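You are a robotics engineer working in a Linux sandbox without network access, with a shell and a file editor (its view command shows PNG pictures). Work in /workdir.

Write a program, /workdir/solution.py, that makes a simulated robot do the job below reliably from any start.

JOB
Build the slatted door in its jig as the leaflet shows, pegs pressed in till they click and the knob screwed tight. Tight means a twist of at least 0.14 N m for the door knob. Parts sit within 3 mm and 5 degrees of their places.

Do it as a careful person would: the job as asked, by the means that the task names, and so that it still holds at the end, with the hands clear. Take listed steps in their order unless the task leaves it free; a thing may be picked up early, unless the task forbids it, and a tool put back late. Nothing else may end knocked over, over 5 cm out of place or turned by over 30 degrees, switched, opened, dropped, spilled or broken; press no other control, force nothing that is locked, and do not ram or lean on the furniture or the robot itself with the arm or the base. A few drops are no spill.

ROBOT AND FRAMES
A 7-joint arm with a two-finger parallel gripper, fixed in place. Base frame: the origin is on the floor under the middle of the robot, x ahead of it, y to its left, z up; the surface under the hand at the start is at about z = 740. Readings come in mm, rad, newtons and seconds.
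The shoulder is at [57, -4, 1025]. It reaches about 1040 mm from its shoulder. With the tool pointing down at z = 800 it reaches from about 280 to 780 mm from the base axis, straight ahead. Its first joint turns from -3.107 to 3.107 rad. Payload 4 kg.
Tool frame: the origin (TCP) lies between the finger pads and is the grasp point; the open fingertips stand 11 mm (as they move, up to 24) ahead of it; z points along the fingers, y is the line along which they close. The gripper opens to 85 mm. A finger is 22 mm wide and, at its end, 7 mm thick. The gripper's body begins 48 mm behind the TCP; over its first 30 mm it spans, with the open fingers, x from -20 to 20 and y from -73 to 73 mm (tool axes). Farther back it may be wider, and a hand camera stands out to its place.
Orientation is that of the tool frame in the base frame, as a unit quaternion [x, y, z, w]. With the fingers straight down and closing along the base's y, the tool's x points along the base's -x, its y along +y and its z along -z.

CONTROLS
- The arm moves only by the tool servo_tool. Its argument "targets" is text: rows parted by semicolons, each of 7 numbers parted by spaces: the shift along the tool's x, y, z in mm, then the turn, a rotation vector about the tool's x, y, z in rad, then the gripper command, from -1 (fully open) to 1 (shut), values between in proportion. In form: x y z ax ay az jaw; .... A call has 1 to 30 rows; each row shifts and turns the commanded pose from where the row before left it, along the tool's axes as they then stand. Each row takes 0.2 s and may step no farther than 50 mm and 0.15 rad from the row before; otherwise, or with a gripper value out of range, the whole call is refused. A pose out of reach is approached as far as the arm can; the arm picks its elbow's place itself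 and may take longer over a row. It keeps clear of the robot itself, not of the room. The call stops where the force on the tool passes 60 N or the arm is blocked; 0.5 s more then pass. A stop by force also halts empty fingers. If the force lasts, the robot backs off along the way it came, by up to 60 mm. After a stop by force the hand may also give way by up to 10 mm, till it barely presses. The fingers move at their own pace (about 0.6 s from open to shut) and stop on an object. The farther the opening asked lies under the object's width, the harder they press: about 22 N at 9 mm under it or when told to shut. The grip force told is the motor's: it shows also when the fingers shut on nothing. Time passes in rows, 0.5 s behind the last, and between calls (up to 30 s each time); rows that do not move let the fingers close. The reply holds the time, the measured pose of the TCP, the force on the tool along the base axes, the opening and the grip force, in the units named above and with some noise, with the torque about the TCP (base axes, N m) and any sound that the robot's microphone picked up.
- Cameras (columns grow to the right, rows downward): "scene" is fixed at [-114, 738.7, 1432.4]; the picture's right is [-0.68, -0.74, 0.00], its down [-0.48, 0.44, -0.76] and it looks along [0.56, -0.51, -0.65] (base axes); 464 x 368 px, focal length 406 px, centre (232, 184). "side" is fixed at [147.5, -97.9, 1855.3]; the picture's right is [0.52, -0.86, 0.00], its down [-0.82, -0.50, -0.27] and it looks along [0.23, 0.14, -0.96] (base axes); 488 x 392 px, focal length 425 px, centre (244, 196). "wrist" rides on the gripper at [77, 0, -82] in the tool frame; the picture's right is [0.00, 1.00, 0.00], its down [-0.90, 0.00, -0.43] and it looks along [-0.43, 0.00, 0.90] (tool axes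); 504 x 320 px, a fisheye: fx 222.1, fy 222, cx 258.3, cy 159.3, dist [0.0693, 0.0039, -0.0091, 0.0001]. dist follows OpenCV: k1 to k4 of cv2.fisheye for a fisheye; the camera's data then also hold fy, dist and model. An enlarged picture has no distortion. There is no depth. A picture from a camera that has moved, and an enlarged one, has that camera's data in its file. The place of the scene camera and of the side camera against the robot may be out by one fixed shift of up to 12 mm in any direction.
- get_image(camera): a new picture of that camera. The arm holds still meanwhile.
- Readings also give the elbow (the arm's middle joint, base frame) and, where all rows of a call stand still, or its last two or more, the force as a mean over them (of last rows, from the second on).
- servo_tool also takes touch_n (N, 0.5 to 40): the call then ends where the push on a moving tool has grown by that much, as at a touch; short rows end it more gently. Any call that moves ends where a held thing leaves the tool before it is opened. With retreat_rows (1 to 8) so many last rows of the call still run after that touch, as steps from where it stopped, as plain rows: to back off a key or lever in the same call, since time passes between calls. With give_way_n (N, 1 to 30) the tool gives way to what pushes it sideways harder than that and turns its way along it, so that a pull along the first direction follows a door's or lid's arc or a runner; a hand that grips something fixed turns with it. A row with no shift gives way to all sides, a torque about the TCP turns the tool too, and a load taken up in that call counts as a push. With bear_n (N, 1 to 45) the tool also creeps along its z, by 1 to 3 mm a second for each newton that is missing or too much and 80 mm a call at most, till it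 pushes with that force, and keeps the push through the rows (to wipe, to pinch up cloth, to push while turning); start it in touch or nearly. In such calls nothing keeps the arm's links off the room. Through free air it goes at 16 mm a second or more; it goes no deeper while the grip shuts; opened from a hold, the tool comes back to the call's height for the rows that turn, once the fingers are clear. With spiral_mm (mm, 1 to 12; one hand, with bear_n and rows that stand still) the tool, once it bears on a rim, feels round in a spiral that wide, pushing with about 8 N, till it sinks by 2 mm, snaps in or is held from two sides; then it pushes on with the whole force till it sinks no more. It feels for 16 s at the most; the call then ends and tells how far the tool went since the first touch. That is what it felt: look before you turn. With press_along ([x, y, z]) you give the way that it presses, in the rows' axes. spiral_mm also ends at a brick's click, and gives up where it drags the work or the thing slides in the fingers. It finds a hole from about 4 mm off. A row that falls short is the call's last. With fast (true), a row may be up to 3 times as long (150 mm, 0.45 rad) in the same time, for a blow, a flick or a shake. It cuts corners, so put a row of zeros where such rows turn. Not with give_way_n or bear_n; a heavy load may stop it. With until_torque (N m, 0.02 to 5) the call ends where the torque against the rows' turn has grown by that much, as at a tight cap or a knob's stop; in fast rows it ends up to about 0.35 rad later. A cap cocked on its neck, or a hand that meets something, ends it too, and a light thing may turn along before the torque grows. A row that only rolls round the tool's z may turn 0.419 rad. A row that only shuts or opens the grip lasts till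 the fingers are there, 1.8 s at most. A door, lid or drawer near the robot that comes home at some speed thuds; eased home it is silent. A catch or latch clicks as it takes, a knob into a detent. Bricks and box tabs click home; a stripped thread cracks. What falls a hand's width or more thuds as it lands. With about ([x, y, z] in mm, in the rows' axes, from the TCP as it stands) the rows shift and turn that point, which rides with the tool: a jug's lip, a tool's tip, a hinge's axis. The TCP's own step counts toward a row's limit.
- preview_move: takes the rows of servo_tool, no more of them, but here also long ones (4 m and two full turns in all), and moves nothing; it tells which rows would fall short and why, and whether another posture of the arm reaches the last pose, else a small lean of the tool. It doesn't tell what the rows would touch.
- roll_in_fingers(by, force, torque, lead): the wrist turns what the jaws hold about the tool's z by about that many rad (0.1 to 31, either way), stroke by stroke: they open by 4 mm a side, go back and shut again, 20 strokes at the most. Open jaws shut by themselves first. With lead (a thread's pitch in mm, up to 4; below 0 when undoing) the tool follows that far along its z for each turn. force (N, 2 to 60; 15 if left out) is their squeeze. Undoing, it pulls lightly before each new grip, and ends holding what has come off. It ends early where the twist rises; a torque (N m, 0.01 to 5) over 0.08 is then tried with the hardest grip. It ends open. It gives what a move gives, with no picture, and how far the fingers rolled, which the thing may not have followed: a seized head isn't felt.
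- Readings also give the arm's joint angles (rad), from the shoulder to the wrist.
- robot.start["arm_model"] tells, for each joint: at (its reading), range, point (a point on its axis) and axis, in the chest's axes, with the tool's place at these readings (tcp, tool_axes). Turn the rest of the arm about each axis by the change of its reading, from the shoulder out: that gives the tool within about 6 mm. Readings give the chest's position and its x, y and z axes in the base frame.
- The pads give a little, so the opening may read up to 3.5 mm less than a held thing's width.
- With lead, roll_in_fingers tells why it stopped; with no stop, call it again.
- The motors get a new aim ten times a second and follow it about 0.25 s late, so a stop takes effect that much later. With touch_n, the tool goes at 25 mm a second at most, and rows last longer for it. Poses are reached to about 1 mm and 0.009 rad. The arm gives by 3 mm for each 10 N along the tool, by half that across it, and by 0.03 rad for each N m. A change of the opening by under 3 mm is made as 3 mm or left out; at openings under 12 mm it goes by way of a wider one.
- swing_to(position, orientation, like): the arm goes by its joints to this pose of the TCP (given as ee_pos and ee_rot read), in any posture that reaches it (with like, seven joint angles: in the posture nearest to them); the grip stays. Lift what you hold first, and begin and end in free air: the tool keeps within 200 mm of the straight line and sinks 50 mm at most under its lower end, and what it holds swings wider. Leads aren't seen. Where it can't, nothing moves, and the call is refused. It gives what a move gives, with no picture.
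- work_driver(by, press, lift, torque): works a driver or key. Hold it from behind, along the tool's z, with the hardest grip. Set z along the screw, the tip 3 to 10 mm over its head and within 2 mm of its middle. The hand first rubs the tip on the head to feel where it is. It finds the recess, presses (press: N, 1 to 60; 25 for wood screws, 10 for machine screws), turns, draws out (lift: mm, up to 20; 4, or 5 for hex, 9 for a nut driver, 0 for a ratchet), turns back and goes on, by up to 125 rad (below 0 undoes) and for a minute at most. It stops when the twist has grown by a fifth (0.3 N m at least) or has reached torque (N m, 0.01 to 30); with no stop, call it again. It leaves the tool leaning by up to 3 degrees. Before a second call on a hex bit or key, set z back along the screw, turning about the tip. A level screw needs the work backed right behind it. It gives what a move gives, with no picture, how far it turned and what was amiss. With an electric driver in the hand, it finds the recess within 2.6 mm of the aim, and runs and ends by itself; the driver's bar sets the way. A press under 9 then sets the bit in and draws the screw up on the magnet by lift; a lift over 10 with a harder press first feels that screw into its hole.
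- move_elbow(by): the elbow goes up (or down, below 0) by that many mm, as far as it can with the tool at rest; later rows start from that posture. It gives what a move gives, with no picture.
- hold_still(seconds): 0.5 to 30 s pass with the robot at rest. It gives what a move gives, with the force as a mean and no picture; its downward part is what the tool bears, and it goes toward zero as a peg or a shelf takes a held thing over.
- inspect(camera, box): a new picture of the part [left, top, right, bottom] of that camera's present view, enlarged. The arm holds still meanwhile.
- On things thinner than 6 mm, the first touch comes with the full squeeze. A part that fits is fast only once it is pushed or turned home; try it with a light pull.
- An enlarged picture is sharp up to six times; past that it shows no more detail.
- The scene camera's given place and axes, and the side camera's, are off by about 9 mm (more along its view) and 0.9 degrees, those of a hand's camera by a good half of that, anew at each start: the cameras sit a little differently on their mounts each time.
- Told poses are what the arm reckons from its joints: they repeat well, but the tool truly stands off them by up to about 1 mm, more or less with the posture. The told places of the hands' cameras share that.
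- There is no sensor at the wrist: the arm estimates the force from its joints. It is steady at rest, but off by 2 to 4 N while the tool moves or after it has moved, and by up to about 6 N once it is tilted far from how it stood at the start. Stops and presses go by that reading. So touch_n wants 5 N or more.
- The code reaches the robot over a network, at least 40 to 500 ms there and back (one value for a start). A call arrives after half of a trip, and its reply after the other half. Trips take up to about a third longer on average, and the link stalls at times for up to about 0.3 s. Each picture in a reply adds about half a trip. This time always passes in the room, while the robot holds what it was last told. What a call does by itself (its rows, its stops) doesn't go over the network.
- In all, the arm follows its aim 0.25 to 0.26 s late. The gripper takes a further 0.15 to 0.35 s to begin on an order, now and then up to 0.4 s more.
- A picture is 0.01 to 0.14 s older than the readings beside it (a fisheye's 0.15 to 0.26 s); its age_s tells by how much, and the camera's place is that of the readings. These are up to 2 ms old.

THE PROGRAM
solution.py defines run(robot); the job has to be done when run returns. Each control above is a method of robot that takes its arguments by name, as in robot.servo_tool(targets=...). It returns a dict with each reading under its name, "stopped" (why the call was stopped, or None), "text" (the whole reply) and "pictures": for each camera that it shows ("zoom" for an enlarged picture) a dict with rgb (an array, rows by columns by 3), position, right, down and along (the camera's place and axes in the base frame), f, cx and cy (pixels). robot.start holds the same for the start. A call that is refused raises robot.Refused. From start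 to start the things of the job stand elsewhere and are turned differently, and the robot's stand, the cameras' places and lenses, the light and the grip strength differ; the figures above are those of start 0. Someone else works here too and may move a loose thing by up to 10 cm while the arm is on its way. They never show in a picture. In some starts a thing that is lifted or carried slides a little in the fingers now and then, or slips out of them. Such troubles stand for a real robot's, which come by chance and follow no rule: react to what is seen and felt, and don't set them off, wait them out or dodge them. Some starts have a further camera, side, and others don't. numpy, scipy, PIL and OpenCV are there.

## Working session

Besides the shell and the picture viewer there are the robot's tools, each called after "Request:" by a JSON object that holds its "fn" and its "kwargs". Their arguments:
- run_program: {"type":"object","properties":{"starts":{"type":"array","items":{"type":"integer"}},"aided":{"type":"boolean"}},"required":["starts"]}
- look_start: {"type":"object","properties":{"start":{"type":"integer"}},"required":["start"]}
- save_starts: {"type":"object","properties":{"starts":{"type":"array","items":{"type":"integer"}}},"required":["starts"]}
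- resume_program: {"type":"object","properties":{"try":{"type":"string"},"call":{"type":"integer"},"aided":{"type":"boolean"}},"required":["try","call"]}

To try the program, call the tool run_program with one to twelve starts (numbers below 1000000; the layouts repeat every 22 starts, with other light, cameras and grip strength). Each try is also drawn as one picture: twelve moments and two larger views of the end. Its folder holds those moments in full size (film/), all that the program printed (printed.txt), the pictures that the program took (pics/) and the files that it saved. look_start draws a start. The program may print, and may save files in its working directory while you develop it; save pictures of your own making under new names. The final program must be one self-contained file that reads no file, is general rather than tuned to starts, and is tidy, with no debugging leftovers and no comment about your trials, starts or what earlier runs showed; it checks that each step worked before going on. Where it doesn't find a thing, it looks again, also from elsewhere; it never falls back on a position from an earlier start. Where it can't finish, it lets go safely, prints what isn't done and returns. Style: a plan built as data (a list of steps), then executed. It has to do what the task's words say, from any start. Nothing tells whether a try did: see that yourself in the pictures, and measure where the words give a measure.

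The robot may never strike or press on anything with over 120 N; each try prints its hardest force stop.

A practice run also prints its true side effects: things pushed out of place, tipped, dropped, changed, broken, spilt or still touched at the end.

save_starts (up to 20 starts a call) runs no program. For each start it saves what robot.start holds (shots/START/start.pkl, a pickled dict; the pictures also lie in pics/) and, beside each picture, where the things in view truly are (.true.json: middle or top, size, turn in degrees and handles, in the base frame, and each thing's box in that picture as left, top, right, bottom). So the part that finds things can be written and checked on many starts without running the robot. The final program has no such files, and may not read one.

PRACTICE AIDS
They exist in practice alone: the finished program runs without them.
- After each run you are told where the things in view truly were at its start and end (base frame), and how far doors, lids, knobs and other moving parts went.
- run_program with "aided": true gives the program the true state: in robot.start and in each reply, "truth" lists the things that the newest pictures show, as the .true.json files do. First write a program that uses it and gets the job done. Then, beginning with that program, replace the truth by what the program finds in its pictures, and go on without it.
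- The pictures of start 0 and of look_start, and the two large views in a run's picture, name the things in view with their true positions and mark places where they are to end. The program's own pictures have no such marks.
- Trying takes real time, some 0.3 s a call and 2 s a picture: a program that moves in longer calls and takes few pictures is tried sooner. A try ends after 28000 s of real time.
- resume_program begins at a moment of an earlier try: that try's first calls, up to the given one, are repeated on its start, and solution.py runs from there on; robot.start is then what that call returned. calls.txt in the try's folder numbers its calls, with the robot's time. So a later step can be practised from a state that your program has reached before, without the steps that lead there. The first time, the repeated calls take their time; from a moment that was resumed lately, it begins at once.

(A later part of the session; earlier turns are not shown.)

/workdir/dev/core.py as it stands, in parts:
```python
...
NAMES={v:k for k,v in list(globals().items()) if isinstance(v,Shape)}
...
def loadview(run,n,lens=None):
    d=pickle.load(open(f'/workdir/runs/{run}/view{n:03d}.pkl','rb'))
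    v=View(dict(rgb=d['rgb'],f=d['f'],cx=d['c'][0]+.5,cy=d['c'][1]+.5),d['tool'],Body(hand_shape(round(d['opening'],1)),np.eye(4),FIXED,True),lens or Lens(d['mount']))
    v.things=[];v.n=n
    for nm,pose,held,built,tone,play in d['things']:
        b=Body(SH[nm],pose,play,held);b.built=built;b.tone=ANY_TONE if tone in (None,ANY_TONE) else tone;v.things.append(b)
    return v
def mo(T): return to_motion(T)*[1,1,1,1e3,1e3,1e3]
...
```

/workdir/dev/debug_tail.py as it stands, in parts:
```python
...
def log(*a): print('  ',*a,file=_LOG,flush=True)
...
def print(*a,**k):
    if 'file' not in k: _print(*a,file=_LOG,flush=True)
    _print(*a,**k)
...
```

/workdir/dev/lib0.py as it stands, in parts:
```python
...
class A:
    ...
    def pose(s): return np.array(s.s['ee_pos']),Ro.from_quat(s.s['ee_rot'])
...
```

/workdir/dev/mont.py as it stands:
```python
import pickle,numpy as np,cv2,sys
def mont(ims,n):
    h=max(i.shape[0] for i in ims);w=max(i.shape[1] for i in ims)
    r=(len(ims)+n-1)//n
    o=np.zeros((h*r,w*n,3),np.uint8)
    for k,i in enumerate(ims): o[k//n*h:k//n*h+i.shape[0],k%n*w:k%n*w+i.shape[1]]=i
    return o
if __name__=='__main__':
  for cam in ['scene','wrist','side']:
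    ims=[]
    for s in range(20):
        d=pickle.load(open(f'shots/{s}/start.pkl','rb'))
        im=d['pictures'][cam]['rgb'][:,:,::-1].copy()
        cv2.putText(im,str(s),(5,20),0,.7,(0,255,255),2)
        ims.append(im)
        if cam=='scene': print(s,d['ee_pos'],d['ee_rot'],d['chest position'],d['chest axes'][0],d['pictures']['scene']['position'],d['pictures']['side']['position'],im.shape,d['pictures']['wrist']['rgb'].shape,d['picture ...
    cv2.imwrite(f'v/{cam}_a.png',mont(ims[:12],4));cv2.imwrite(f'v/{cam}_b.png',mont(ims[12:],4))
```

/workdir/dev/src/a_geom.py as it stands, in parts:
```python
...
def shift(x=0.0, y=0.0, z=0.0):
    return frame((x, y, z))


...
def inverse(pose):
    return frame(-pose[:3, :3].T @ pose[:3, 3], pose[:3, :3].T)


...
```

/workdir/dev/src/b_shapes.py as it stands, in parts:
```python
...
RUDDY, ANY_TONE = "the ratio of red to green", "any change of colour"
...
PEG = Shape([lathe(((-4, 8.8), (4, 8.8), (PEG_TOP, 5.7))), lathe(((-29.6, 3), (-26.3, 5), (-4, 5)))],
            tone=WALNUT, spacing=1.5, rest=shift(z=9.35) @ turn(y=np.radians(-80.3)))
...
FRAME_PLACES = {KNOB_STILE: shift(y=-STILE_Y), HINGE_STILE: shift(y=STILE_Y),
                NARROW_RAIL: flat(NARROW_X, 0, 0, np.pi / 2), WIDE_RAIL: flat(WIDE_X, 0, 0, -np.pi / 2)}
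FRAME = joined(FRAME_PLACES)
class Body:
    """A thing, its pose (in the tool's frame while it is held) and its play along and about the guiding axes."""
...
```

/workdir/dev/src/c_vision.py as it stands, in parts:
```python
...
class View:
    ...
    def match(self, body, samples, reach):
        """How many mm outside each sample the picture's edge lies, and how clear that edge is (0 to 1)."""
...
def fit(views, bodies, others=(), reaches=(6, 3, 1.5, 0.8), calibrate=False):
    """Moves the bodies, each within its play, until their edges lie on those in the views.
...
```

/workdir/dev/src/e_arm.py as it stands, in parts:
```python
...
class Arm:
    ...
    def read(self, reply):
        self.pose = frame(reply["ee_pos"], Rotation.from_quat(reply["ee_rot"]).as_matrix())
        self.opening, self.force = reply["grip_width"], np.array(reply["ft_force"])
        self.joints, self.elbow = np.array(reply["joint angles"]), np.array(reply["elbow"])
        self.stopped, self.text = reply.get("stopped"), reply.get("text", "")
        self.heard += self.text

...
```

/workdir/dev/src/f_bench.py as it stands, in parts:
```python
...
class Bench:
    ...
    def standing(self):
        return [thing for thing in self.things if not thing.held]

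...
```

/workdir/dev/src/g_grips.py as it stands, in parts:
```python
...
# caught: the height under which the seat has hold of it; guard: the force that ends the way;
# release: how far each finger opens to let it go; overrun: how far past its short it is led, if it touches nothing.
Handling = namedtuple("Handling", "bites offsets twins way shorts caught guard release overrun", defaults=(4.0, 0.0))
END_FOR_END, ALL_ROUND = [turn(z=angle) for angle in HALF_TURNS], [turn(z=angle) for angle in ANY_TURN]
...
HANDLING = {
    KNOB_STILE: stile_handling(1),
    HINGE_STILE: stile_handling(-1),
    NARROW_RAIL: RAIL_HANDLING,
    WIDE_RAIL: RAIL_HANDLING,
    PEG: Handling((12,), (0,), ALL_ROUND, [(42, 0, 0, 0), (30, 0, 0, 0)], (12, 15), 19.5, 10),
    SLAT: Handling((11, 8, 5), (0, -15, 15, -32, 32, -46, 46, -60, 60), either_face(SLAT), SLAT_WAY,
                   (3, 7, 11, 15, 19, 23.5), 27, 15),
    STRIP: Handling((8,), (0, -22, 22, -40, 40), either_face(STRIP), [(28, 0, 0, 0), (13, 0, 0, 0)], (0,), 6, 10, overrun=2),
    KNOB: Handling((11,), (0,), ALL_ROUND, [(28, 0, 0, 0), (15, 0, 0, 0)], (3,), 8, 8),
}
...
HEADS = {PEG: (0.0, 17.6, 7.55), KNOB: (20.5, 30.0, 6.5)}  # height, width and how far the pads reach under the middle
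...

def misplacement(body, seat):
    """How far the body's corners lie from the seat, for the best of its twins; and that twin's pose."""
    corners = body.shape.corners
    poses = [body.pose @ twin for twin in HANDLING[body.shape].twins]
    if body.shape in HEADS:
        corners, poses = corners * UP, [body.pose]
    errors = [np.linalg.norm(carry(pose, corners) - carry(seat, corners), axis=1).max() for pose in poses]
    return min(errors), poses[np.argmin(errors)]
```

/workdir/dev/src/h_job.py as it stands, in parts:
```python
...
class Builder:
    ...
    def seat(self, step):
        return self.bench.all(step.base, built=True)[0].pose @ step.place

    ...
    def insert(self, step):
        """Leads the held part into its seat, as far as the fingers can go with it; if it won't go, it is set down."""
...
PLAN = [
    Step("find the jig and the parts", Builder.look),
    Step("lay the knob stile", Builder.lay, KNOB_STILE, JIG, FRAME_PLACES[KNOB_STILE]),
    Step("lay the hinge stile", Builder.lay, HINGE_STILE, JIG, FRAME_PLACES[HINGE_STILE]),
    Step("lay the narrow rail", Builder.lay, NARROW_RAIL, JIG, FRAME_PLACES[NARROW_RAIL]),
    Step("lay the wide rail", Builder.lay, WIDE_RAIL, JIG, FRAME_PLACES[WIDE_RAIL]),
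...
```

```bash
cd /workdir; cat > dev/k5.py <<'E'
import re,glob,sys,numpy as np,collections
D=collections.defaultdict(list)
for run in sorted(glob.glob('/workdir/runs/%s_start*'%sys.argv[1])):
    step=None;ch=[]
    for l in open(run+'/log.txt'):
        m=re.match(r'\s+STEP (\d+)',l)
        if m: step=int(m[1])
        if step is None: continue
        k='stile' if step<3 else 'rail' if step<5 else 'peg' if step<9 else 'slat' if step<17 else 'strip' if step<19 else 'knob'
        m=re.match(r'\s+check \d+ ([\d.]+)',l)
        if m:
            ch.append(float(m[1]))
            if len(ch)==2: D[k,'share'].append(max(ch));ch=[]
        for key,pat in (('misfit',r'\s+misfit ([\d.inf]+)'),('spot',r'\s+spot \w+ \d+ ([\d.]+)'),('held',r'\s+held \d+ \[([\d.]+)'),('merit',r'\s+choice ([-\d.]+)'),('press',r'\s+press \[.*?\] \[\s*\S+\s+\S+\s+([-\d.]+)')):
            m=re.match(pat,l)
            if m: D[k,key].append(float(m[1]))
        m=re.match(r'\s+proud ([-\d.]+) short ([\d.]+)',l)
        if m: D[k,'proud-short'].append(float(m[1])-float(m[2]))
for k in sorted(D): v=np.sort(D[k]);print(k,len(v),v[:4].round(2),np.median(v).round(2),v[-4:].round(2))
E
python3 dev/k5.py 023; grep -B14 -A12 "stopped short (None)" runs/023_start10/log.txt | grep -v confirm | cut -c1-220
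```

```text
('knob', 'held') 22 [0.86 0.89 0.92 0.94] 0.96 [0.98 0.99 1.   1.  ]
('knob', 'merit') 12 [7.2 9.3 9.5 9.9] 10.6 [10.6 10.6 11.2 11.4]
('knob', 'misfit') 11 [0.6 0.8 0.8 1. ] 1.4 [1.6 1.7 1.8 2. ]
('knob', 'proud-short') 11 [2.1 2.2 2.2 2.3] 2.4 [2.7 2.7 2.8 2.8]
('knob', 'share') 11 [0.67 0.71 0.76 0.8 ] 0.84 [0.87 0.92 0.95 1.  ]
('knob', 'spot') 12 [0.99 1.   1.   1.  ] 1.0 [1. 1. 1. 1.]
('peg', 'held') 88 [0.69 0.73 0.81 0.83] 0.97 [1. 1. 1. 1.]
('peg', 'merit') 73 [4.6 4.8 4.8 5.3] 10.4 [11.3 11.3 11.3 11.3]
('peg', 'misfit') 44 [0. 0. 0. 0.] 0.0 [0. 0. 0. 0.]
('peg', 'press') 44 [-2.32 -2.06 -1.83 -1.82] -0.76 [-0.09  0.05  0.12  0.13]
('peg', 'proud-short') 44 [-4.   0.5  0.5  0.7] 1.5 [2.8 3.  3.5 4.2]
('peg', 'share') 44 [0.44 0.78 0.81 0.85] 0.98 [1. 1. 1. 1.]
('peg', 'spot') 73 [0.76 0.9  0.92 0.92] 0.99 [1. 1. 1. 1.]
('rail', 'held') 44 [0.79 0.79 0.8  0.81] 0.9 [1. 1. 1. 1.]
('rail', 'merit') 22 [10.9 11.1 11.1 11.1] 11.4 [11.6 11.7 11.7 11.7]
('rail', 'misfit') 22 [0.5 0.6 0.6 0.6] 0.95 [1.5 1.6 1.9 2. ]
('rail', 'proud-short') 22 [-0.3 -0.1 -0.   0. ] 0.3 [0.6 0.7 1.2 1.2]
('rail', 'share') 22 [0.87 0.88 0.88 0.91] 0.94 [0.98 0.98 0.99 1.  ]
('rail', 'spot') 23 [0.02 0.99 0.99 0.99] 1.0 [1. 1. 1. 1.]
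('slat', 'held') 158 [0.54 0.56 0.57 0.59] 0.87 [0.98 0.98 0.99 1.  ]
('slat', 'merit') 85 [2.4 7.6 7.7 7.9] 11.7 [11.7 11.7 11.7 11.7]
('slat', 'misfit') 83 [1.3 1.3 1.3 1.4] 2.3 [3.4 3.5 3.6 3.6]
('slat', 'proud-short') 79 [-7.9 -6.6 -5.9 -1.3] -0.1 [ 0.8  0.8  1.  12. ]
('slat', 'share') 83 [0.85 0.88 0.92 0.92] 0.98 [1. 1. 1. 1.]
('slat', 'spot') 91 [0.05 0.24 0.25 0.29] 1.0 [1. 1. 1. 1.]
('stile', 'held') 44 [0.32 0.79 0.86 0.87] 0.94 [0.97 0.98 0.98 0.98]
('stile', 'merit') 22 [8.4 8.5 9.5 9.8] 11.05 [11.6 11.6 11.6 11.6]
('stile', 'misfit') 22 [0.6 0.6 0.6 0.6] 0.75 [1.  1.1 1.4 1.4]
('stile', 'proud-short') 22 [-0.5 -0.1  0.   0.1] 0.3 [0.6 0.6 0.6 0.7]
('stile', 'share') 22 [0.93 0.94 0.94 0.94] 0.96 [0.97 0.97 0.97 0.97]
('stile', 'spot') 27 [0.04 0.11 0.11 0.19] 0.94 [0.96 0.96 0.97 0.97]
('strip', 'held') 44 [0.65 0.71 0.73 0.74] 0.88 [0.95 0.95 0.96 0.97]
('strip', 'merit') 22 [8.7 9.  9.2 9.4] 9.85 [11.4 11.4 11.4 11.4]
('strip', 'misfit') 22 [0.8 0.8 0.9 1. ] 1.65 [2.1 2.1 2.6 4.1]
('strip', 'press') 44 [-1.57 -1.48 -1.45 -1.44] -1.1 [-0.75 -0.62 -0.54 -0.42]
('strip', 'proud-short') 22 [-1.2 -1.1 -1.1 -0.7] -0.4 [-0.2 -0.2 -0.1 -0.1]
('strip', 'share') 44 [0.9  0.92 0.92 0.93] 0.95 [0.99 0.99 1.   1.  ]
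('strip', 'spot') 23 [0.   0.93 0.93 0.93] 0.97 [1. 1. 1. 1.]
   misfit 0.6
   STEP 5 press in peg 1 call 88 t 209.5 real 418
   spot PEG 24 0.94/80 [0.3 0.1 -0.1 | 20 -0 3]
   choice 5.3 [37.12  7.    0.  ] stance [407.75   0.58 767.65  -0.27   0.16   4.17] q [0.76 0.78 0.   1.79 0.33 0.82 0.59]
   gripped 10.8 err [1.1 -0.8 -7.4 | -6 0 5] [-5.3  2.6 15.2]
   stage [407.16 273.9  747.42] 8.13894119071022
   stage [373.28 353.54 747.42] 7.157482738110434
   stage [373.28 353.54 747.42] None
   stage [373.28 353.54 747.42] 5.978210094623348
   stage [373.28 353.54 747.42] 8.480902362388708
   stage [373.28 353.54 747.42] 6.196733170086313
   stage [373.28 353.54 747.42] 8.61254209606296
   [229.1] [376.9, 358.4, 775.4] 10.8 stopped in row 10: TOUCH
   [238.8] [244.0, 398.0, 912.1] 85.2 out of reach, approached as far as the arm can: row 1 (row 1: the arm would meet the robot's body; short by 5.0 mm and 0.035 rad)
press in peg 1: the arm stopped short (None)
   spot PEG 26 0.99/83 [0.3 0.3 0.3 | 10 -0 2]
   choice 7.0 [37.15  7.    0.  ] stance [699.67   0.94 765.49   0.     0.     2.15] q [ 0.94  1.24  0.    0.62 -0.    1.29 -0.99]
   gripped 37.2 err [0.2 0.3 -0.0 | -6 4 1] [1.3 0.  0.4]
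   stage [407.16 273.9  747.42] 7.0716182030703365
   stage [407.16 273.9  747.42] 7.280081671670332
   stage [373.28 353.54 747.42] None
   stage [373.28 353.54 747.42] 7.7467838920691525
   stage [373.28 353.54 747.42] 8.008034976345737
   stage [373.28 353.54 747.42] 8.851603376693973
   [258.0] [373.9, 353.9, 773.5] 37.2 stopped in row 10: TOUCH
   fallen PEG [27, 28, 29] 0.97 [372.87 337.02 747.23] up [-0.99 -0.05  0.15] 0.96 [372.87 337.02 747.23] up [-0.97  0.21  0.15]
   fallen PEG [27, 28, 29] 0.96 [411.41 371.32 747.82] up [-0.98 -0.16  0.15] 0.95 [411.41 371.32 747.83] up [-0.98  0.09  0.15]
--
   [367.2] [572.2, 166.6, 816.0] 0.0 heard: snap
   press [-9.1 -3.2 29.1] [ 1.28  0.78 -0.67] None
   misfit 0.0
   STEP 7 press in peg 3 call 169 t 368.9 real 615
   spot PEG 42 0.99/83 [0.3 -0.3 -0.1 | 11 -0 2]
   choice 6.6 [37.15  7.    0.  ] stance [713.84   0.46 767.65   0.01  -0.32   3.17] q [ 0.45  1.03  0.    1.16 -0.02  0.64  0.04]
   gripped 37.2 err [0.4 0.1 0.8 | 0 -2 1] [-0.5 -1.1 -0.1]
   stage [407.16 273.9  747.47] 8.452376964558614
   stage [373.28 353.54 747.47] 7.796742583508346
   stage [373.28 353.54 747.47] 9.033419937095918
   [388.2] [373.4, 351.7, 797.9] 37.2 out of reach, approached as far as the arm can: row 1
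   elbow [ 1.1   0.71  0.4   1.77 -0.39  0.74 -2.07] [ 0.84  0.69  0.    1.75  0.    0.69 -2.41]
   [391.6] [373.7, 351.6, 767.6] 37.2 stopped in row 12: TOUCH
   [400.4] [243.8, 397.5, 912.3] 85.2 out of reach, approached as far as the arm can: row 1 (row 1: the arm would meet the robot's body; short by 5.0 mm and 0.035 rad)
press in peg 3: the arm stopped short (None)
   spot PEG 44 1.00/83 [0.2 0.5 0.4 | -0 -0 -0]
   choice 6.2 [37.15  7.    0.  ] stance [792.32   0.55 767.35  -0.13  -0.29   2.73] q [ 0.61  1.27  0.    0.58  0.17  1.01 -0.54]
   gripped 37.2 err [0.1 -0.0 -0.8 | 0 2 -4] [-0.5 -0.4 -1.3]
   stage [407.16 273.9  747.47] 8.661681166714398
   [423.0] [407.0, 276.4, 768.7] 37.2 stopped in row 12: TOUCH
   fallen PEG [45, 46, 47] 0.98 [406.83 273.44 747.33] up [-0.98  0.14  0.15] 0.97 [406.82 273.43 747.35] up [-0.99 -0.06  0.15]
   fallen PEG [45, 46, 47] 0.97 [372.68 353.15 746.94] up [-0.98 -0.15  0.15] 0.97 [372.68 353.15 746.93] up [-0.99  0.03  0.16]
   search [45, 46, 47] missing []
   spot PEG 48 0.93/53 [-0.2 0.5 1.0 | 2 -4 -0]
```

```bash
cd /workdir; grep -l "misfit 4.1" runs/023*/log.txt; grep -h -B22 -A8 "misfit 4.1" runs/023*/log.txt | grep -v confirm | cut -c1-200; echo; grep -B8 -A8 "held [0-9]* \[0.32" runs/023*/log.txt | cut -c1-220;  echo; grep -B12 -A12 "check [0-9]* 0.44" runs/023*/log.txt | grep -v confirm| cut -c6-220
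```

```text
runs/023_start16/log.txt
   choice 11.4 [24.  7.  0.] stance [439.88   0.15 766.05   0.     0.     4.98] q [ 0.15  0.71  0.    1.88 -0.    0.55  1.84]
   gripped 24.0 err [0.1 -0.6 0.1 | 0 -0 -0] [ 0.4 -1.5 -1.2]
   TRUTH before STRIP d [0.  0.1 5.2] yaw 135.0 -45 tilt 0 0
   held 89 [0.65 0.88 0.88 0.88 0.88 0.88 0.58 0.88 0.88 0.88] [-0.1 0.1 4.6 | -0 -8 -0]
   TRUTH after STRIP d [ 0.1 -0.1  0.5] yaw 135.0 -45 tilt 0 1
   door 89 drift [0.0 -0.1 -0.5 | -0 0 0] FRAM 0.83/183 [0.06 0.12 0.01]
   down [-0.7 -2.3  3.5] [-0.2 -0.3 -0.6 | -4 3 -6] None
   TRUTH before STRIP d [ 0.1 -0.   0.2] yaw 135.0 -45 tilt 0 0
   held 90 [0.93] [-0.0 0.0 0.0 | -0 -1 -1]
   proud -0.2 short 0
   door 91 drift [0.1 -0.0 -0.7 | -0 1 0] FRAM 0.87/342 [0.07 0.06 0.02]
   check 91 0.95/177 [0.1 0.2 0.0 | 15 -2 -5]
   check 91 0.95/177 [0.2 0.1 -0.1 | 12 -2 -5]
   TRUTH placed STRIP d [-0.3 -0.  -0.3] yaw 135.0 -45 tilt 0 1
   door 92 drift [-0.0 -0.1 -0.7 | 0 0 -0] FRAM 0.90/297 [-0.05  0.1   0.02]
   press [-4.5 -5.5 12.7] [-0.3   0.07 -1.05] None
   door 93 drift [-0.2 0.1 -0.4 | 0 1 -0] FRAM 0.90/290 [-0.25 -0.13  0.01]
   press [-4.3 -4.5 14.5] [ 0.2  -0.39 -0.98] None
   door 94 drift [0.1 0.0 -0.5 | -0 -0 0] FRAM 0.90/286 [ 0.09 -0.09  0.01]
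   check 94 0.99/123 [0.4 -0.7 3.1 | 6 10 -4]
   check 94 0.99/123 [0.4 -0.5 2.9 | 20 8 -4]
   TRUTH placed STRIP d [ 0.3  0.5 -3.4] yaw 135.0 -45 tilt 0 1
   misfit 4.1
   fallen STRIP [95, 96, 97] 0.99 [431.53 430.36 786.82] up [ 0.   -0.03 -1.  ] 0.99 [431.53 430.36 786.82] up [-0.    0.03 -1.  ]
   search [95, 96, 97] missing []
   STEP 18 pin on the knob side's cover strip call 392 t 965.7 real 1585
   spot STRIP 98 0.98/179 [-2.8 0.7 0.1 | -0 0 3]
   choice 10.3 [24.  7.  0.] stance [508.75   0.29 766.11  -0.    -0.     2.25] q [ 0.29  0.81  0.    1.63  0.    0.7  -0.9 ]

runs/023_start6/log.txt-   found PEG 0.89 671.01 394.86 749.40 t 985.7 0.0 y -145.10
runs/023_start6/log.txt-   [64.9] [434.2, 25.7, 977.0] 85.1 out of reach, approached as far as the arm can: row 1
runs/023_start6/log.txt-   elbow [ 0.82  0.37  0.58  1.8   0.24  1.17 -1.96] [ 0.4   0.34  0.    1.78  0.43  1.23 -2.17]
runs/023_start6/log.txt-   STEP 1 lay the knob stile call 22 t 73.4 real 230
runs/023_start6/log.txt-   spot KNOB_STILE 8 0.93/264 [-0.6 0.4 -0.0 | -0 0 -0]
runs/023_start6/log.txt-   choice 8.5 [44.  4.  0.] stance [413.49   0.59 778.26   0.09   0.13   2.52] q [ 0.53  0.71  0.    1.82 -0.12  0.74 -0.46]
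runs/023_start6/log.txt-   gripped 44.0 err [0.0 -0.3 -0.4 | 0 -4 5] [-1.4 -0.2 -0.1]
runs/023_start6/log.txt-   TRUTH before KNOB_STILE d [1.8 0.1 6.2] yaw -90.0 -90 tilt 0 0
runs/023_start6/log.txt:   held 9 [0.32 0.88 0.88 0.88 0.76 0.88 0.88 0.36 0.21 0.88] [1.2 0.1 6.7 | -0 -6 -0]
runs/023_start6/log.txt-   TRUTH after KNOB_STILE d [ 0.6  0.  -0.5] yaw -90.0 -90 tilt 0 0
runs/023_start6/log.txt-   door 9 drift [0.0 0.0 0.0 | 0 0 0]
runs/023_start6/log.txt-   down [-3.2 -0.2  4.8] [-0.1 -0.0 0.2 | 2 4 -0] None
runs/023_start6/log.txt-   TRUTH before KNOB_STILE d [ 0.   0.2 -0.3] yaw -90.0 -90 tilt 0 0
runs/023_start6/log.txt-   held 10 [0.92] [-0.0 -0.0 0.0 | -1 2 0]
runs/023_start6/log.txt-   proud 0.6 short 0
runs/023_start6/log.txt-   door 11 drift [0.0 0.0 0.0 | 0 0 0]
runs/023_start6/log.txt-   check 11 0.94/261 [0.1 0.2 -0.4 | 4 1 -0]

023_start15/log.txt-   spot PEG 24 0.99/92 [0.1 0.3 0.8 | 9 -0 1]
023_start15/log.txt-   choice 11.3 [17.6  7.  12. ] stance [598.2    1.03 767.32  -0.78   0.18   1.34] q [ 1.35  1.31  0.    0.75  0.66  1.57 -2.29]
023_start15/log.txt-   gripped 17.5 err [-0.1 -0.5 -0.5 | -1 0 -1] [ 2.2 -0.6 -0.7]
023_start15/log.txt-   TRUTH before PEG d [ 0.2 -0.2  1.5] yaw -11.0 -0 tilt 0 0
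023_start15/log.txt-   held 25 [0.89] [1.3 -0.1 -0.2 | 1 5 -1]
023_start15/log.txt-   door 26 drift [-0.2 -0.1 -0.2 | -0 -0 0] KNOB 0.86/204 [ 0.61 -0.15  0.02] NARR 0.96/113 [ 0.08  0.75 -0.01]
023_start15/log.txt-   down [-0.2 -1.6  2.7] [-0.0 0.2 13.1 | -3 4 -2] None
023_start15/log.txt-   TRUTH before PEG d [-0.6  0.5  1.8] yaw -11.0 -0 tilt 0 0
023_start15/log.txt-   held 27 [0.81 0.84 0.68 0.9  0.87 0.84 0.77 0.62 0.66 0.84] [-1.6 0.0 8.2 | 0 161 0]
023_start15/log.txt-   TRUTH after PEG d [-0.5  0.5 -6. ] yaw -11.0 -0 tilt 0 9
023_start15/log.txt-   proud 8.0 short 12
023_start15/log.txt-   door 28 drift [-0.3 -0.1 0.1 | -0 -0 -0] KNOB 0.87/212 [-0.02  0.25 -0.  ] NARR 0.97/96 [-0.62  0.16  0.01]
023_start15/log.txt:   check 28 0.44/46 [-1.5 -0.0 2.3 | -3 -3 -0]
023_start15/log.txt-   check 28 0.43/48 [-6.2 0.3 6.4 | -2 -157 -1]
023_start15/log.txt-   TRUTH placed PEG d [ 3.2 -0.3  7. ] yaw -11.0 -0 tilt 0 9
023_start15/log.txt-   fallen PEG [29, 30, 31] 0.90 [395.21  66.17 786.95] up [ 0.02 -0.01  1.  ] 0.56 [394.79  66.61 809.83] up [-0.02 -0.02 -1.  ]
023_start15/log.txt-   search [29, 30, 31] missing []
023_start15/log.txt-   door 32 drift [-0.3 -0.0 -0.6 | -1 -1 1] KNOB 0.82/112 [-0.11 -0.02 -0.  ] HING 0.42/42 [-0.11 -0.16 -0.  ] NARR 0.91/154 [-0.04 -0.06  0.  ] WIDE 1.00/16 [-0.    0.49  0.02]
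023_start15/log.txt-   [254.3] [396.0, 66.4, 815.9] 0.0 heard: snap
023_start15/log.txt-   press [-6.3 -3.1 32.7] [ 0.14  0.07 -1.8 ] None
023_start15/log.txt-   misfit 0.0
023_start15/log.txt-   STEP 6 press in peg 2 call 117 t 255.9 real 487
023_start15/log.txt-   spot PEG 33 0.94/82 [0.1 -0.2 0.1 | 5 0 1]
023_start15/log.txt-   choice 7.2 [17.6  7.   0. ] stance [632.83   0.38 766.4    0.     0.     2.88] q [ 0.38  1.04  0.    1.07 -0.    1.03 -0.26]
```

```bash
cd /workdir; awk '/STEP 14 /,/STEP 15 /' runs/023_start1/log.txt | grep -v -E "confirm|elbow|out of reach" | cut -c1-200; echo; awk '/STEP 10 /,/STEP 11 /' runs/023_start5/log.txt | grep -v -E "confirm|elbow|out of reach" | cut -c1-200;  awk '/STEP 16 /,/STEP 17 /' runs/023_start5/log.txt | grep -v -E "confirm|elbow|out of reach" | cut -c1-200
```

```text
   STEP 14 put in slat 5 call 521 t 1173.4 real 1849
   spot SLAT 149 1.00/150 [-1.3 -0.5 -0.0 | 0 0 1]
   choice 11.7 [6. 7. 3.] stance [667.5   -0.8  789.1   -0.    -0.     4.16] q [-0.8   1.1   0.    0.85  0.    1.19  1.02]
   gripped 5.9 err [0.2 0.1 0.0 | -1 -1 -3] [-1.1 -1.2 -1.7]
   TRUTH before SLAT d [ 1.3  0.2 -0. ] yaw 90.0 180 tilt 50 40
   held 150 [0.91] [0.0 -0.1 -0.2 | -0 3 -0]
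   door 150 drift [0.1 -0.0 0.0 | -0 -0 0] FRAM 0.95/419 [-0.05  0.07  0.  ]
   down [ 0.4 -1.1  1.7] [0.3 -0.5 2.0 | 4 -2 3] None
   TRUTH before SLAT d [ 0.7  0.7 -0.1] yaw 90.0 -180 tilt 50 40
   held 151 [0.83] [0.1 0.0 -0.1 | 0 5 1]
   proud 2.3 short 3
   door 152 drift [0.1 0.0 0.1 | -0 -1 -0] FRAM 0.91/541 [ 0.03  0.07 -0.  ]
   check 152 0.96/131 [-0.6 1.4 -1.2 | 15 -15 -11]
   check 152 0.82/141 [1.1 0.0 0.5 | 29 -15 -11]
   TRUTH placed SLAT d [-0.1 -0.1  1.2] yaw 90.0 180 tilt 50 39
   misfit 3.4
   fallen SLAT [153, 154, 155] 0.69 [ 442.22 -127.38  770.51] up [-0.    0.63 -0.77] 0.61 [ 428.76 -130.38  768.38] up [-0.    0.37  0.93]
   search [153, 154, 155] missing ['SLAT']
   search [156, 157, 158, 159, 160, 161] missing ['SLAT']
   fallen SLAT [162, 163, 164] 0.67 [ 441.61 -127.75  769.63] up [ 0.    0.62 -0.78] 0.65 [ 441.61 -127.75  769.63] up [-0.    0.62  0.78]
   search [162, 163, 164] missing ['SLAT']
   fallen SLAT [165, 166, 167] 0.72 [ 429.09 -126.58  772.79] up [-0.   0.6  0.8] 0.62 [ 429.04 -128.83  769.91] up [0.06 0.43 0.9 ]
   search [165, 166, 167] missing ['SLAT']
   fallen SLAT [168, 169, 170] 0.56 [ 468.21 -364.84  753.91] up [-0.01  0.92 -0.4 ] 0.56 [ 468.26 -364.82  753.89] up [0.01 0.91 0.41]
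   search [168, 169, 170] missing ['SLAT']
   fallen SLAT [171, 172, 173] 0.36 [837.61 -25.94 777.85] up [0.55 0.02 0.84] 0.36 [837.58 -25.91 777.91] up [-0.55 -0.02  0.84]
   search [171, 172, 173] missing ['SLAT']
   fallen SLAT [174, 175, 176] 0.67 [ 268.19 -337.97  780.8 ] up [-0.01  0.44  0.9 ] 0.66 [ 266.32 -353.7   802.67] up [-0.01  0.65 -0.76]
   search [174, 175, 176] missing ['SLAT']
   fallen SLAT [177, 178, 179] 0.39 [ 541.68 -546.09  762.29] up [-0.   -0.03 -1.  ] 0.39 [ 541.68 -546.09  762.29] up [ 0.   -0.03  1.  ]
   search [177, 178, 179] missing ['SLAT']
   fallen SLAT [180, 181, 182] 0.51 [449.07 -18.73 798.03] up [0.03 1.   0.02] 0.39 [442.97  52.12 795.17] up [-0.    0.45  0.89]
   search [180, 181, 182] missing ['SLAT']
   fallen SLAT [183, 184, 185] 0.55 [489.43  59.39 795.6 ] up [0.   0.82 0.58] 0.36 [635.43 -18.5  766.29] up [ 0.08  0.41 -0.91]
   search [183, 184, 185] missing ['SLAT']
   fallen SLAT [186, 187, 188] 0.83 [ 370.5  -416.1   800.31] up [ 0.02  0.74 -0.67] 0.83 [ 370.51 -416.1   800.31] up [-0.02  0.74  0.67]
   search [186, 187, 188] missing []
put in slat 5: the part is not in its place
   spot SLAT 189 0.05/186 [-8.9 -1.8 -2.2 | 0 11 -11]
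put in slat 5: the part was not where it had been
   fallen SLAT [190, 191, 192] 0.37 [ 540.92 -545.08  763.46] up [-0.01  0.01 -1.  ] 0.37 [ 540.92 -545.08  763.46] up [0.01 0.01 1.  ]
   search [190, 191, 192] missing ['SLAT']
   search [193, 194, 195, 196, 197, 198] missing ['SLAT']
   fallen SLAT [199, 200, 201] 0.80 [ 283.13 -375.06  794.33] up [ 0.03  0.85 -0.52] 0.79 [ 363.   -437.36  800.99] up [-0.01  0.74 -0.67]
   search [199, 200, 201] missing []
   spot SLAT 202 0.37/158 [-4.5 -4.0 -6.9 | -3 -78 47]
put in slat 5: the part was not where it had been
   fallen SLAT [203, 204, 205] 0.78 [ 438.16 -132.51  776.68] up [ 0.05  0.74 -0.67] 0.77 [ 431.73 -134.8   776.75] up [-0.07  0.67  0.74]
   search [203, 204, 205] missing []
   spot SLAT 206 0.79/142 [4.2 0.6 1.1 | -0 -4 3]
   choice 8.0 [6.  2.5 3. ] stance [407.54  -0.39 798.93   0.74   0.4    3.56] q [-0.77  1.01  0.    1.45 -0.51  1.41  1.08]
   gripped 0.0 err [-0.0 0.2 -0.0 | 8 1 2] [ 0.1 -0.1  0.7]
put in slat 5: the fingers did not close on the part
   fallen SLAT [207, 208, 209] 0.70 [ 441.82 -126.87  770.07] up [-0.    0.63 -0.77] 0.61 [ 418.03 -126.65  769.64] up [-0.    0.64  0.77]
   search [207, 208, 209] missing ['SLAT']
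   search [210, 211, 212, 213, 214, 215] missing ['SLAT']
   fallen SLAT [216, 217, 218] 0.79 [ 429.09 -127.15  770.05] up [-0.    0.64  0.77] 0.74 [ 429.08 -127.15  770.04] up [ 0.    0.64 -0.77]
   search [216, 217, 218] missing []
   door 219 drift [-0.1 -0.1 0.4 | -1 -1 0] FRAM 0.91/552 [-0.13 -0.17 -0.01]
   check 219 0.88/139 [1.7 0.5 -0.5 | 18 -15 -11]
   check 219 0.87/140 [1.9 0.2 0.0 | 22 -17 -12]
   TRUTH placed SLAT d [2.1 0.6 0.1] yaw 90.0 180 tilt 50 39
   misfit 2.9
   STEP 15 put in slat 6 call 728 t 1656.0 real 2516

   STEP 10 put in slat 1 call 239 t 538.6 real 877
   spot SLAT 60 1.00/147 [-0.4 -0.3 0.0 | 0 -0 -1]
   choice 11.7 [6. 7. 3.] stance [516.17  -0.53 789.56   0.    -0.     3.9 ] q [-0.53  0.78  0.    1.59 -0.    0.77  0.76]
   gripped 6.1 err [0.2 0.7 -0.2 | 2 -1 4] [0.2 0.7 1.1]
   [553.4] [507.1, -55.1, 844.4] 0.0 stopped in row 7: the held thing left the tool; the commanded pose is now the measured one
put in slat 1: the arm stopped short (stopped in row 7: the held thing left the tool; the commanded pose is now the measured one)
   fallen SLAT [61, 62, 63] 0.98 [ 518.23 -103.89  784.84] up [-0.  1.  0.] 0.98 [ 518.23 -103.89  784.84] up [ 0.  1. -0.]
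   search [61, 62, 63] missing []
   spot SLAT 64 0.93/172 [-0.3 0.1 0.5 | 0 1 -1]
   choice 9.1 [28.  7. 31.] stance [469.95  -0.22 806.78   0.    -0.     3.53] q [-0.22  0.68  0.    1.75 -0.01  0.72  0.39]
   gripped 27.9 err [-0.0 0.5 -0.2 | -5 -2 -4] [-0.1  1.2  1.1]
   TRUTH before SLAT d [-0.6 -0.1 -0.1] yaw 90.0 180 tilt 135 45
   held 65 [0.56 0.55 0.55 0.56 0.55 0.55 0.46 0.55 0.55 0.55] [-0.2 -0.0 -0.2 | -0 -1 2]
   door 65 drift [-0.2 -0.1 -0.5 | 1 -0 0] FRAM 0.93/357 [-0.45  0.27  0.01]
   down [0.  0.1 0.5] [-0.1 1.8 23.8 | -79 3 -1] None
   TRUTH before SLAT d [ 0.4 -0.3  0.2] yaw 90.0 180 tilt 135 44
   held 66 [0.73 0.72 0.73 0.75 0.72 0.66 0.72 0.69 0.72 0.68] [-0.2 -0.1 0.1 | 0 3 1]
   proud 24.4 short 31
   door 67 drift [-0.3 0.1 -0.8 | 1 1 -0] FRAM 0.89/475 [-0.12  0.37  0.02]
   check 67 0.96/132 [-0.2 0.8 -0.0 | 20 -6 -4]
   check 67 0.36/144 [-1.0 2.4 23.5 | -94 -7 -27]
   TRUTH placed SLAT d [-0.4 -0.1  0. ] yaw 90.0 180 tilt 130 39
   misfit 1.5
   STEP 11 put in slat 2 call 278 t 620.7 real 1001
   STEP 16 put in slat 7 call 376 t 833.5 real 1349
   spot SLAT 88 1.00/147 [-0.2 0.5 -0.0 | 0 -0 2]
   choice 8.2 [ 6.   7.  23.5] stance [677.33  -0.75 792.98   0.    -0.     0.99] q [-0.76  1.13  0.    0.78 -0.    1.24 -2.16]
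   gripped 6.1 err [-0.3 0.7 0.3 | 2 1 6] [0.  0.7 1.4]
   [855.7] [553.3, -464.0, 848.1] 0.0 stopped in row 7: the held thing left the tool; the commanded pose is now the measured one
put in slat 7: the arm stopped short (stopped in row 7: the held thing left the tool; the commanded pose is now the measured one)
   fallen SLAT [89, 90, 91] 0.68 [ 544.03 -306.21  753.16] up [-0.    1.    0.01] 0.68 [ 544.03 -306.21  753.16] up [ 0.    1.   -0.01]
   search [89, 90, 91] missing ['SLAT']
   search [92, 93, 94, 95, 96, 97] missing ['SLAT']
   fallen SLAT [98, 99, 100] 1.00 [ 561.33 -522.99  743.34] up [-0.  1.  0.] 1.00 [ 561.33 -522.99  743.34] up [ 0.  1. -0.]
   search [98, 99, 100] missing []
   spot SLAT 101 1.00/158 [0.4 -0.0 -0.7 | -0 2 1]
   choice 8.6 [28.  7. 31.] stance [723.26  -0.81 766.57   0.13  -0.09   1.01] q [-0.87  1.23  0.    0.64 -0.15  1.2  -2.02]
   gripped 27.9 err [-0.1 0.4 0.2 | -1 -2 -3] [1.5 1.2 1.4]
   TRUTH before SLAT d [-0.3 -0.8 -0.5] yaw -90.0 -180 tilt 135 44
   held 102 [0.59 0.56 0.55 0.55 0.56 0.45 0.56 0.48 0.52 0.43] [-0.4 -0.1 0.1 | 0 -2 1]
   door 102 drift [0.3 0.3 -0.1 | -0 -0 -0] FRAM 0.93/89 [-0.42 -0.47 -0.  ]
   down [-2.8  1.1  6. ] [0.5 1.0 23.7 | -74 2 -2] None
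   TRUTH before SLAT d [ 0.   0.2 -0.1] yaw -91.0 180 tilt 135 44
   held 103 [0.6  0.61 0.62 0.62 0.61 0.56 0.61 0.57 0.5  0.4 ] [-0.3 -0.0 -0.2 | 2 2 14]
   proud 25.1 short 31
   door 104 drift [0.0 0.2 -0.6 | 1 -0 0] FRAM 0.91/411 [-0.3  -0.04  0.02]
   check 104 0.94/136 [-0.0 -0.2 -1.1 | 19 -0 -3]
   check 104 0.38/174 [-0.6 2.2 23.9 | -74 0 -5]
   TRUTH placed SLAT d [ 0.1 -0.3 -0. ] yaw -90.0 180 tilt 130 39
   misfit 1.3
   STEP 17 pin on the hinge side's cover strip call 433 t 983.7 real 1569
```

```bash
cd /workdir; python3 - <<'E'
p='dev/src/g_grips.py';s=open(p).read()
s=s.replace('''# release: how far each finger opens to let it go; overrun: how far past its short it is led, if it touches nothing.
Handling = namedtuple("Handling", "bites offsets twins way shorts caught guard release overrun", defaults=(4.0, 0.0))''','''# play: how freely it can lie in the seat; release: how far each finger opens to let it go;
# overrun: how far past its short it is led, if it touches nothing.
Handling = namedtuple("Handling", "bites offsets twins way shorts caught guard play release overrun",
                      defaults=((3, 3, 4, 0.05, 0.05, 0.05), 4.0, 0.0))''')
s=s.replace("(12, 15), 19.5, 10),","(12, 15), 19.5, 10, (1, 1, 4, 0.06, 0.06, 0.001)),")
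s=s.replace("(3, 7, 11, 15, 19, 23.5), 27, 15),","(3, 7, 11, 15, 19, 23.5), 27, 15, (0.5, 0.3, 4, 0.015, 0.05, 0.003)),")
s=s.replace("(3,), 8, 8),","(3,), 8, 8, (1, 1, 4, 0.03, 0.03, 0.001)),")
s=s.replace('''def misplacement(body, seat):''','''def in_seat(views, shape, seat, others):
    """How well the views bear out a part that lies in the seat or on its way down into it, and its pose."""
    how, rated = HANDLING[shape], []
    for short in np.arange(0, how.caught, 4):
        body = Body(shape, seat @ shift(z=short), how.play, guide=seat[:3, :3])
        body.tone = ANY_TONE if shape in HEADS else shape.tone
        fit(views, [body], others, (3, 1.5, 0.8))
        rated.append((standing(views, body, others, 0.8) - 0.05 * (short > 0), body.pose))
    return max(rated, key=lambda pair: pair[0])


def misplacement(body, seat):''')
open(p,'w').write(s)
E
cat > dev/k6.py <<'E'
import sys,re,collections;sys.path.insert(0,'/workdir/dev')
from core import *
def seat_of(v,step):
    st=PLAN[step];b=[t for t in v.things if t.shape is st.base and t.built]
    return b[0].pose@st.place if b else None
D=collections.defaultdict(list)
for run in sorted(glob.glob('/workdir/runs/023_start*'))[int(sys.argv[1])::2]:
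    r=run.split('/')[-1];step=None;seen=set()
    for l in open(run+'/log.txt'):
        m=re.match(r'\s+STEP (\d+)',l)
        if m: step=int(m[1])
        m=re.match(r'\s+check (\d+)',l)
        if m and m[1] not in seen:
            seen.add(m[1]);v=loadview(r,int(m[1]));fr=[b for b in v.things if b.built and b.shape in (FRAME,*FRAME_PLACES)]
            fit([v],fr,v.things,(4,2,1,.6));seat=seat_of(v,step);sh=PLAN[step].shape
            b=min([b for b in v.things if b.shape is sh and not b.built],key=lambda b:np.linalg.norm(b.centre-seat[:3,3]))
            oth=[x for x in v.things if x is not b]
            sc,p=in_seat([v],sh,seat,oth);b.pose=p;mf=misplacement(b,seat)[0]
            D[NAMES[sh]].append((sc,mf))
            if sc<.75 or mf>2.2 and sh is not PEG: print(r,step,m[1],'%.2f %.1f'%(sc,mf),mo(inverse(seat)@p))
            if step+1<20 and step!=8:
                s2=seat_of(v,step+1)
                if s2 is not None:
                    sc,p=in_seat([v],PLAN[step+1].shape,s2,v.things);D['empty '+NAMES[PLAN[step+1].shape]].append((sc,0))
for k,v in D.items(): v=np.sort(np.array(v),axis=0);print(k,len(v),'score',v[:3,0],v[-3:,0],'misfit',v[:2,1],v[-3:,1])
E
export OMP_NUM_THREADS=1 OPENBLAS_NUM_THREADS=1; python3 dev/k6.py 0 > /tmp/a0 2>&1 & python3 dev/k6.py 1 > /tmp/a1 2>&1; wait; cat /tmp/a0 /tmp/a1
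```

```text
023_start11 19 123 0.66 0.6 [ -0.22  -0.1   -0.13  -4.62 -12.41  -0.  ]
KNOB_STILE 6 score [0.93 0.94 0.94] [0.94 0.95 0.97] misfit [0.61 0.64] [0.77 0.85 1.01]
empty HINGE_STILE 6 score [0.05 0.05 0.07] [0.12 0.15 0.16] misfit [0. 0.] [0. 0. 0.]
HINGE_STILE 6 score [0.95 0.96 0.97] [0.97 0.97 0.97] misfit [0.6  0.62] [1.01 1.02 1.35]
empty NARROW_RAIL 6 score [0.15 0.17 0.18] [0.24 0.25 0.4 ] misfit [0. 0.] [0. 0. 0.]
NARROW_RAIL 6 score [0.87 0.93 0.94] [0.94 0.95 0.95] misfit [0.55 0.87] [1.07 1.25 1.96]
empty WIDE_RAIL 6 score [0. 0. 0.] [0. 0. 0.] misfit [0. 0.] [0. 0. 0.]
WIDE_RAIL 6 score [0.87 0.88 0.91] [0.93 0.94 0.97] misfit [0.81 0.93] [1.08 1.13 1.54]
empty PEG 24 score [0. 0. 0.] [0.36 0.36 0.37] misfit [0. 0.] [0. 0. 0.]
PEG 24 score [0.78 0.8  0.83] [1. 1. 1.] misfit [6.93 7.35] [13.91 13.92 14.21]
SLAT 48 score [0.81 0.83 0.83] [0.96 0.96 0.96] misfit [0.29 0.32] [1.29 1.5  1.65]
empty SLAT 42 score [0.06 0.06 0.08] [0.32 0.38 0.44] misfit [0. 0.] [0. 0. 0.]
empty STRIP 18 score [0.06 0.07 0.07] [0.4  0.43 0.5 ] misfit [0. 0.] [0. 0. 0.]
STRIP 24 score [0.9  0.92 0.93] [0.98 0.99 1.  ] misfit [0.45 0.65] [1.74 1.85 2.12]
empty KNOB 12 score [0.25 0.26 0.26] [0.32 0.32 0.4 ] misfit [0. 0.] [0. 0. 0.]
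KNOB 6 score [0.66 0.79 0.81] [0.81 0.93 0.98] misfit [0.58 0.59] [0.65 0.69 0.8 ]
023_start10 5 34 0.72 12.6 [ 0.19 -0.22 12.63 14.91  2.99  0.28]
023_start16 17 94 0.99 4.1 [ 0.29 -0.61  3.09  5.56  9.68 -3.62]
023_start16 19 109 0.69 0.8 [-0.43  0.11 -0.55 -1.65 -5.76  0.  ]
023_start9 18 119 0.96 2.4 [-1.97 -0.28  1.11 -3.32 -2.7   0.46]
KNOB_STILE 5 score [0.95 0.96 0.96] [0.96 0.96 0.96] misfit [0.6  0.62] [0.67 0.68 1.11]
empty HINGE_STILE 5 score [0.04 0.04 0.04] [0.04 0.04 0.05] misfit [0. 0.] [0. 0. 0.]
HINGE_STILE 5 score [0.96 0.96 0.96] [0.96 0.97 0.97] misfit [0.62 0.63] [0.92 0.94 1.39]
empty NARROW_RAIL 5 score [0.   0.2  0.29] [0.29 0.52 0.52] misfit [0. 0.] [0. 0. 0.]
NARROW_RAIL 5 score [0.94 0.98 0.98] [0.98 0.98 0.99] misfit [0.55 0.61] [0.78 0.97 1.56]
empty WIDE_RAIL 5 score [0. 0. 0.] [0. 0. 0.] misfit [0. 0.] [0. 0. 0.]
WIDE_RAIL 5 score [0.94 0.94 0.95] [0.95 0.98 1.  ] misfit [0.64 0.65] [0.81 0.87 1.93]
empty PEG 20 score [0. 0. 0.] [0.32 0.34 0.4 ] misfit [0. 0.] [0. 0. 0.]
PEG 20 score [0.72 0.84 0.87] [1. 1. 1.] misfit [7.01 8.11] [14.28 14.29 14.7 ]
SLAT 35 score [0.82 0.86 0.87] [0.95 0.96 0.97] misfit [0.21 0.22] [1.13 1.19 1.36]
empty SLAT 30 score [0.15 0.15 0.15] [0.24 0.25 0.26] misfit [0. 0.] [0. 0. 0.]
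empty STRIP 15 score [0.1  0.15 0.18] [0.47 0.49 0.51] misfit [0. 0.] [0. 0. 0.]
STRIP 20 score [0.92 0.93 0.94] [0.98 0.98 0.99] misfit [0.62 0.76] [2.04 2.45 4.12]
empty KNOB 10 score [0.2  0.26 0.26] [0.32 0.36 0.36] misfit [0. 0.] [0. 0. 0.]
KNOB 5 score [0.69 0.76 0.77] [0.77 0.85 0.96] misfit [0.59 0.68] [0.69 0.82 1.22]
```

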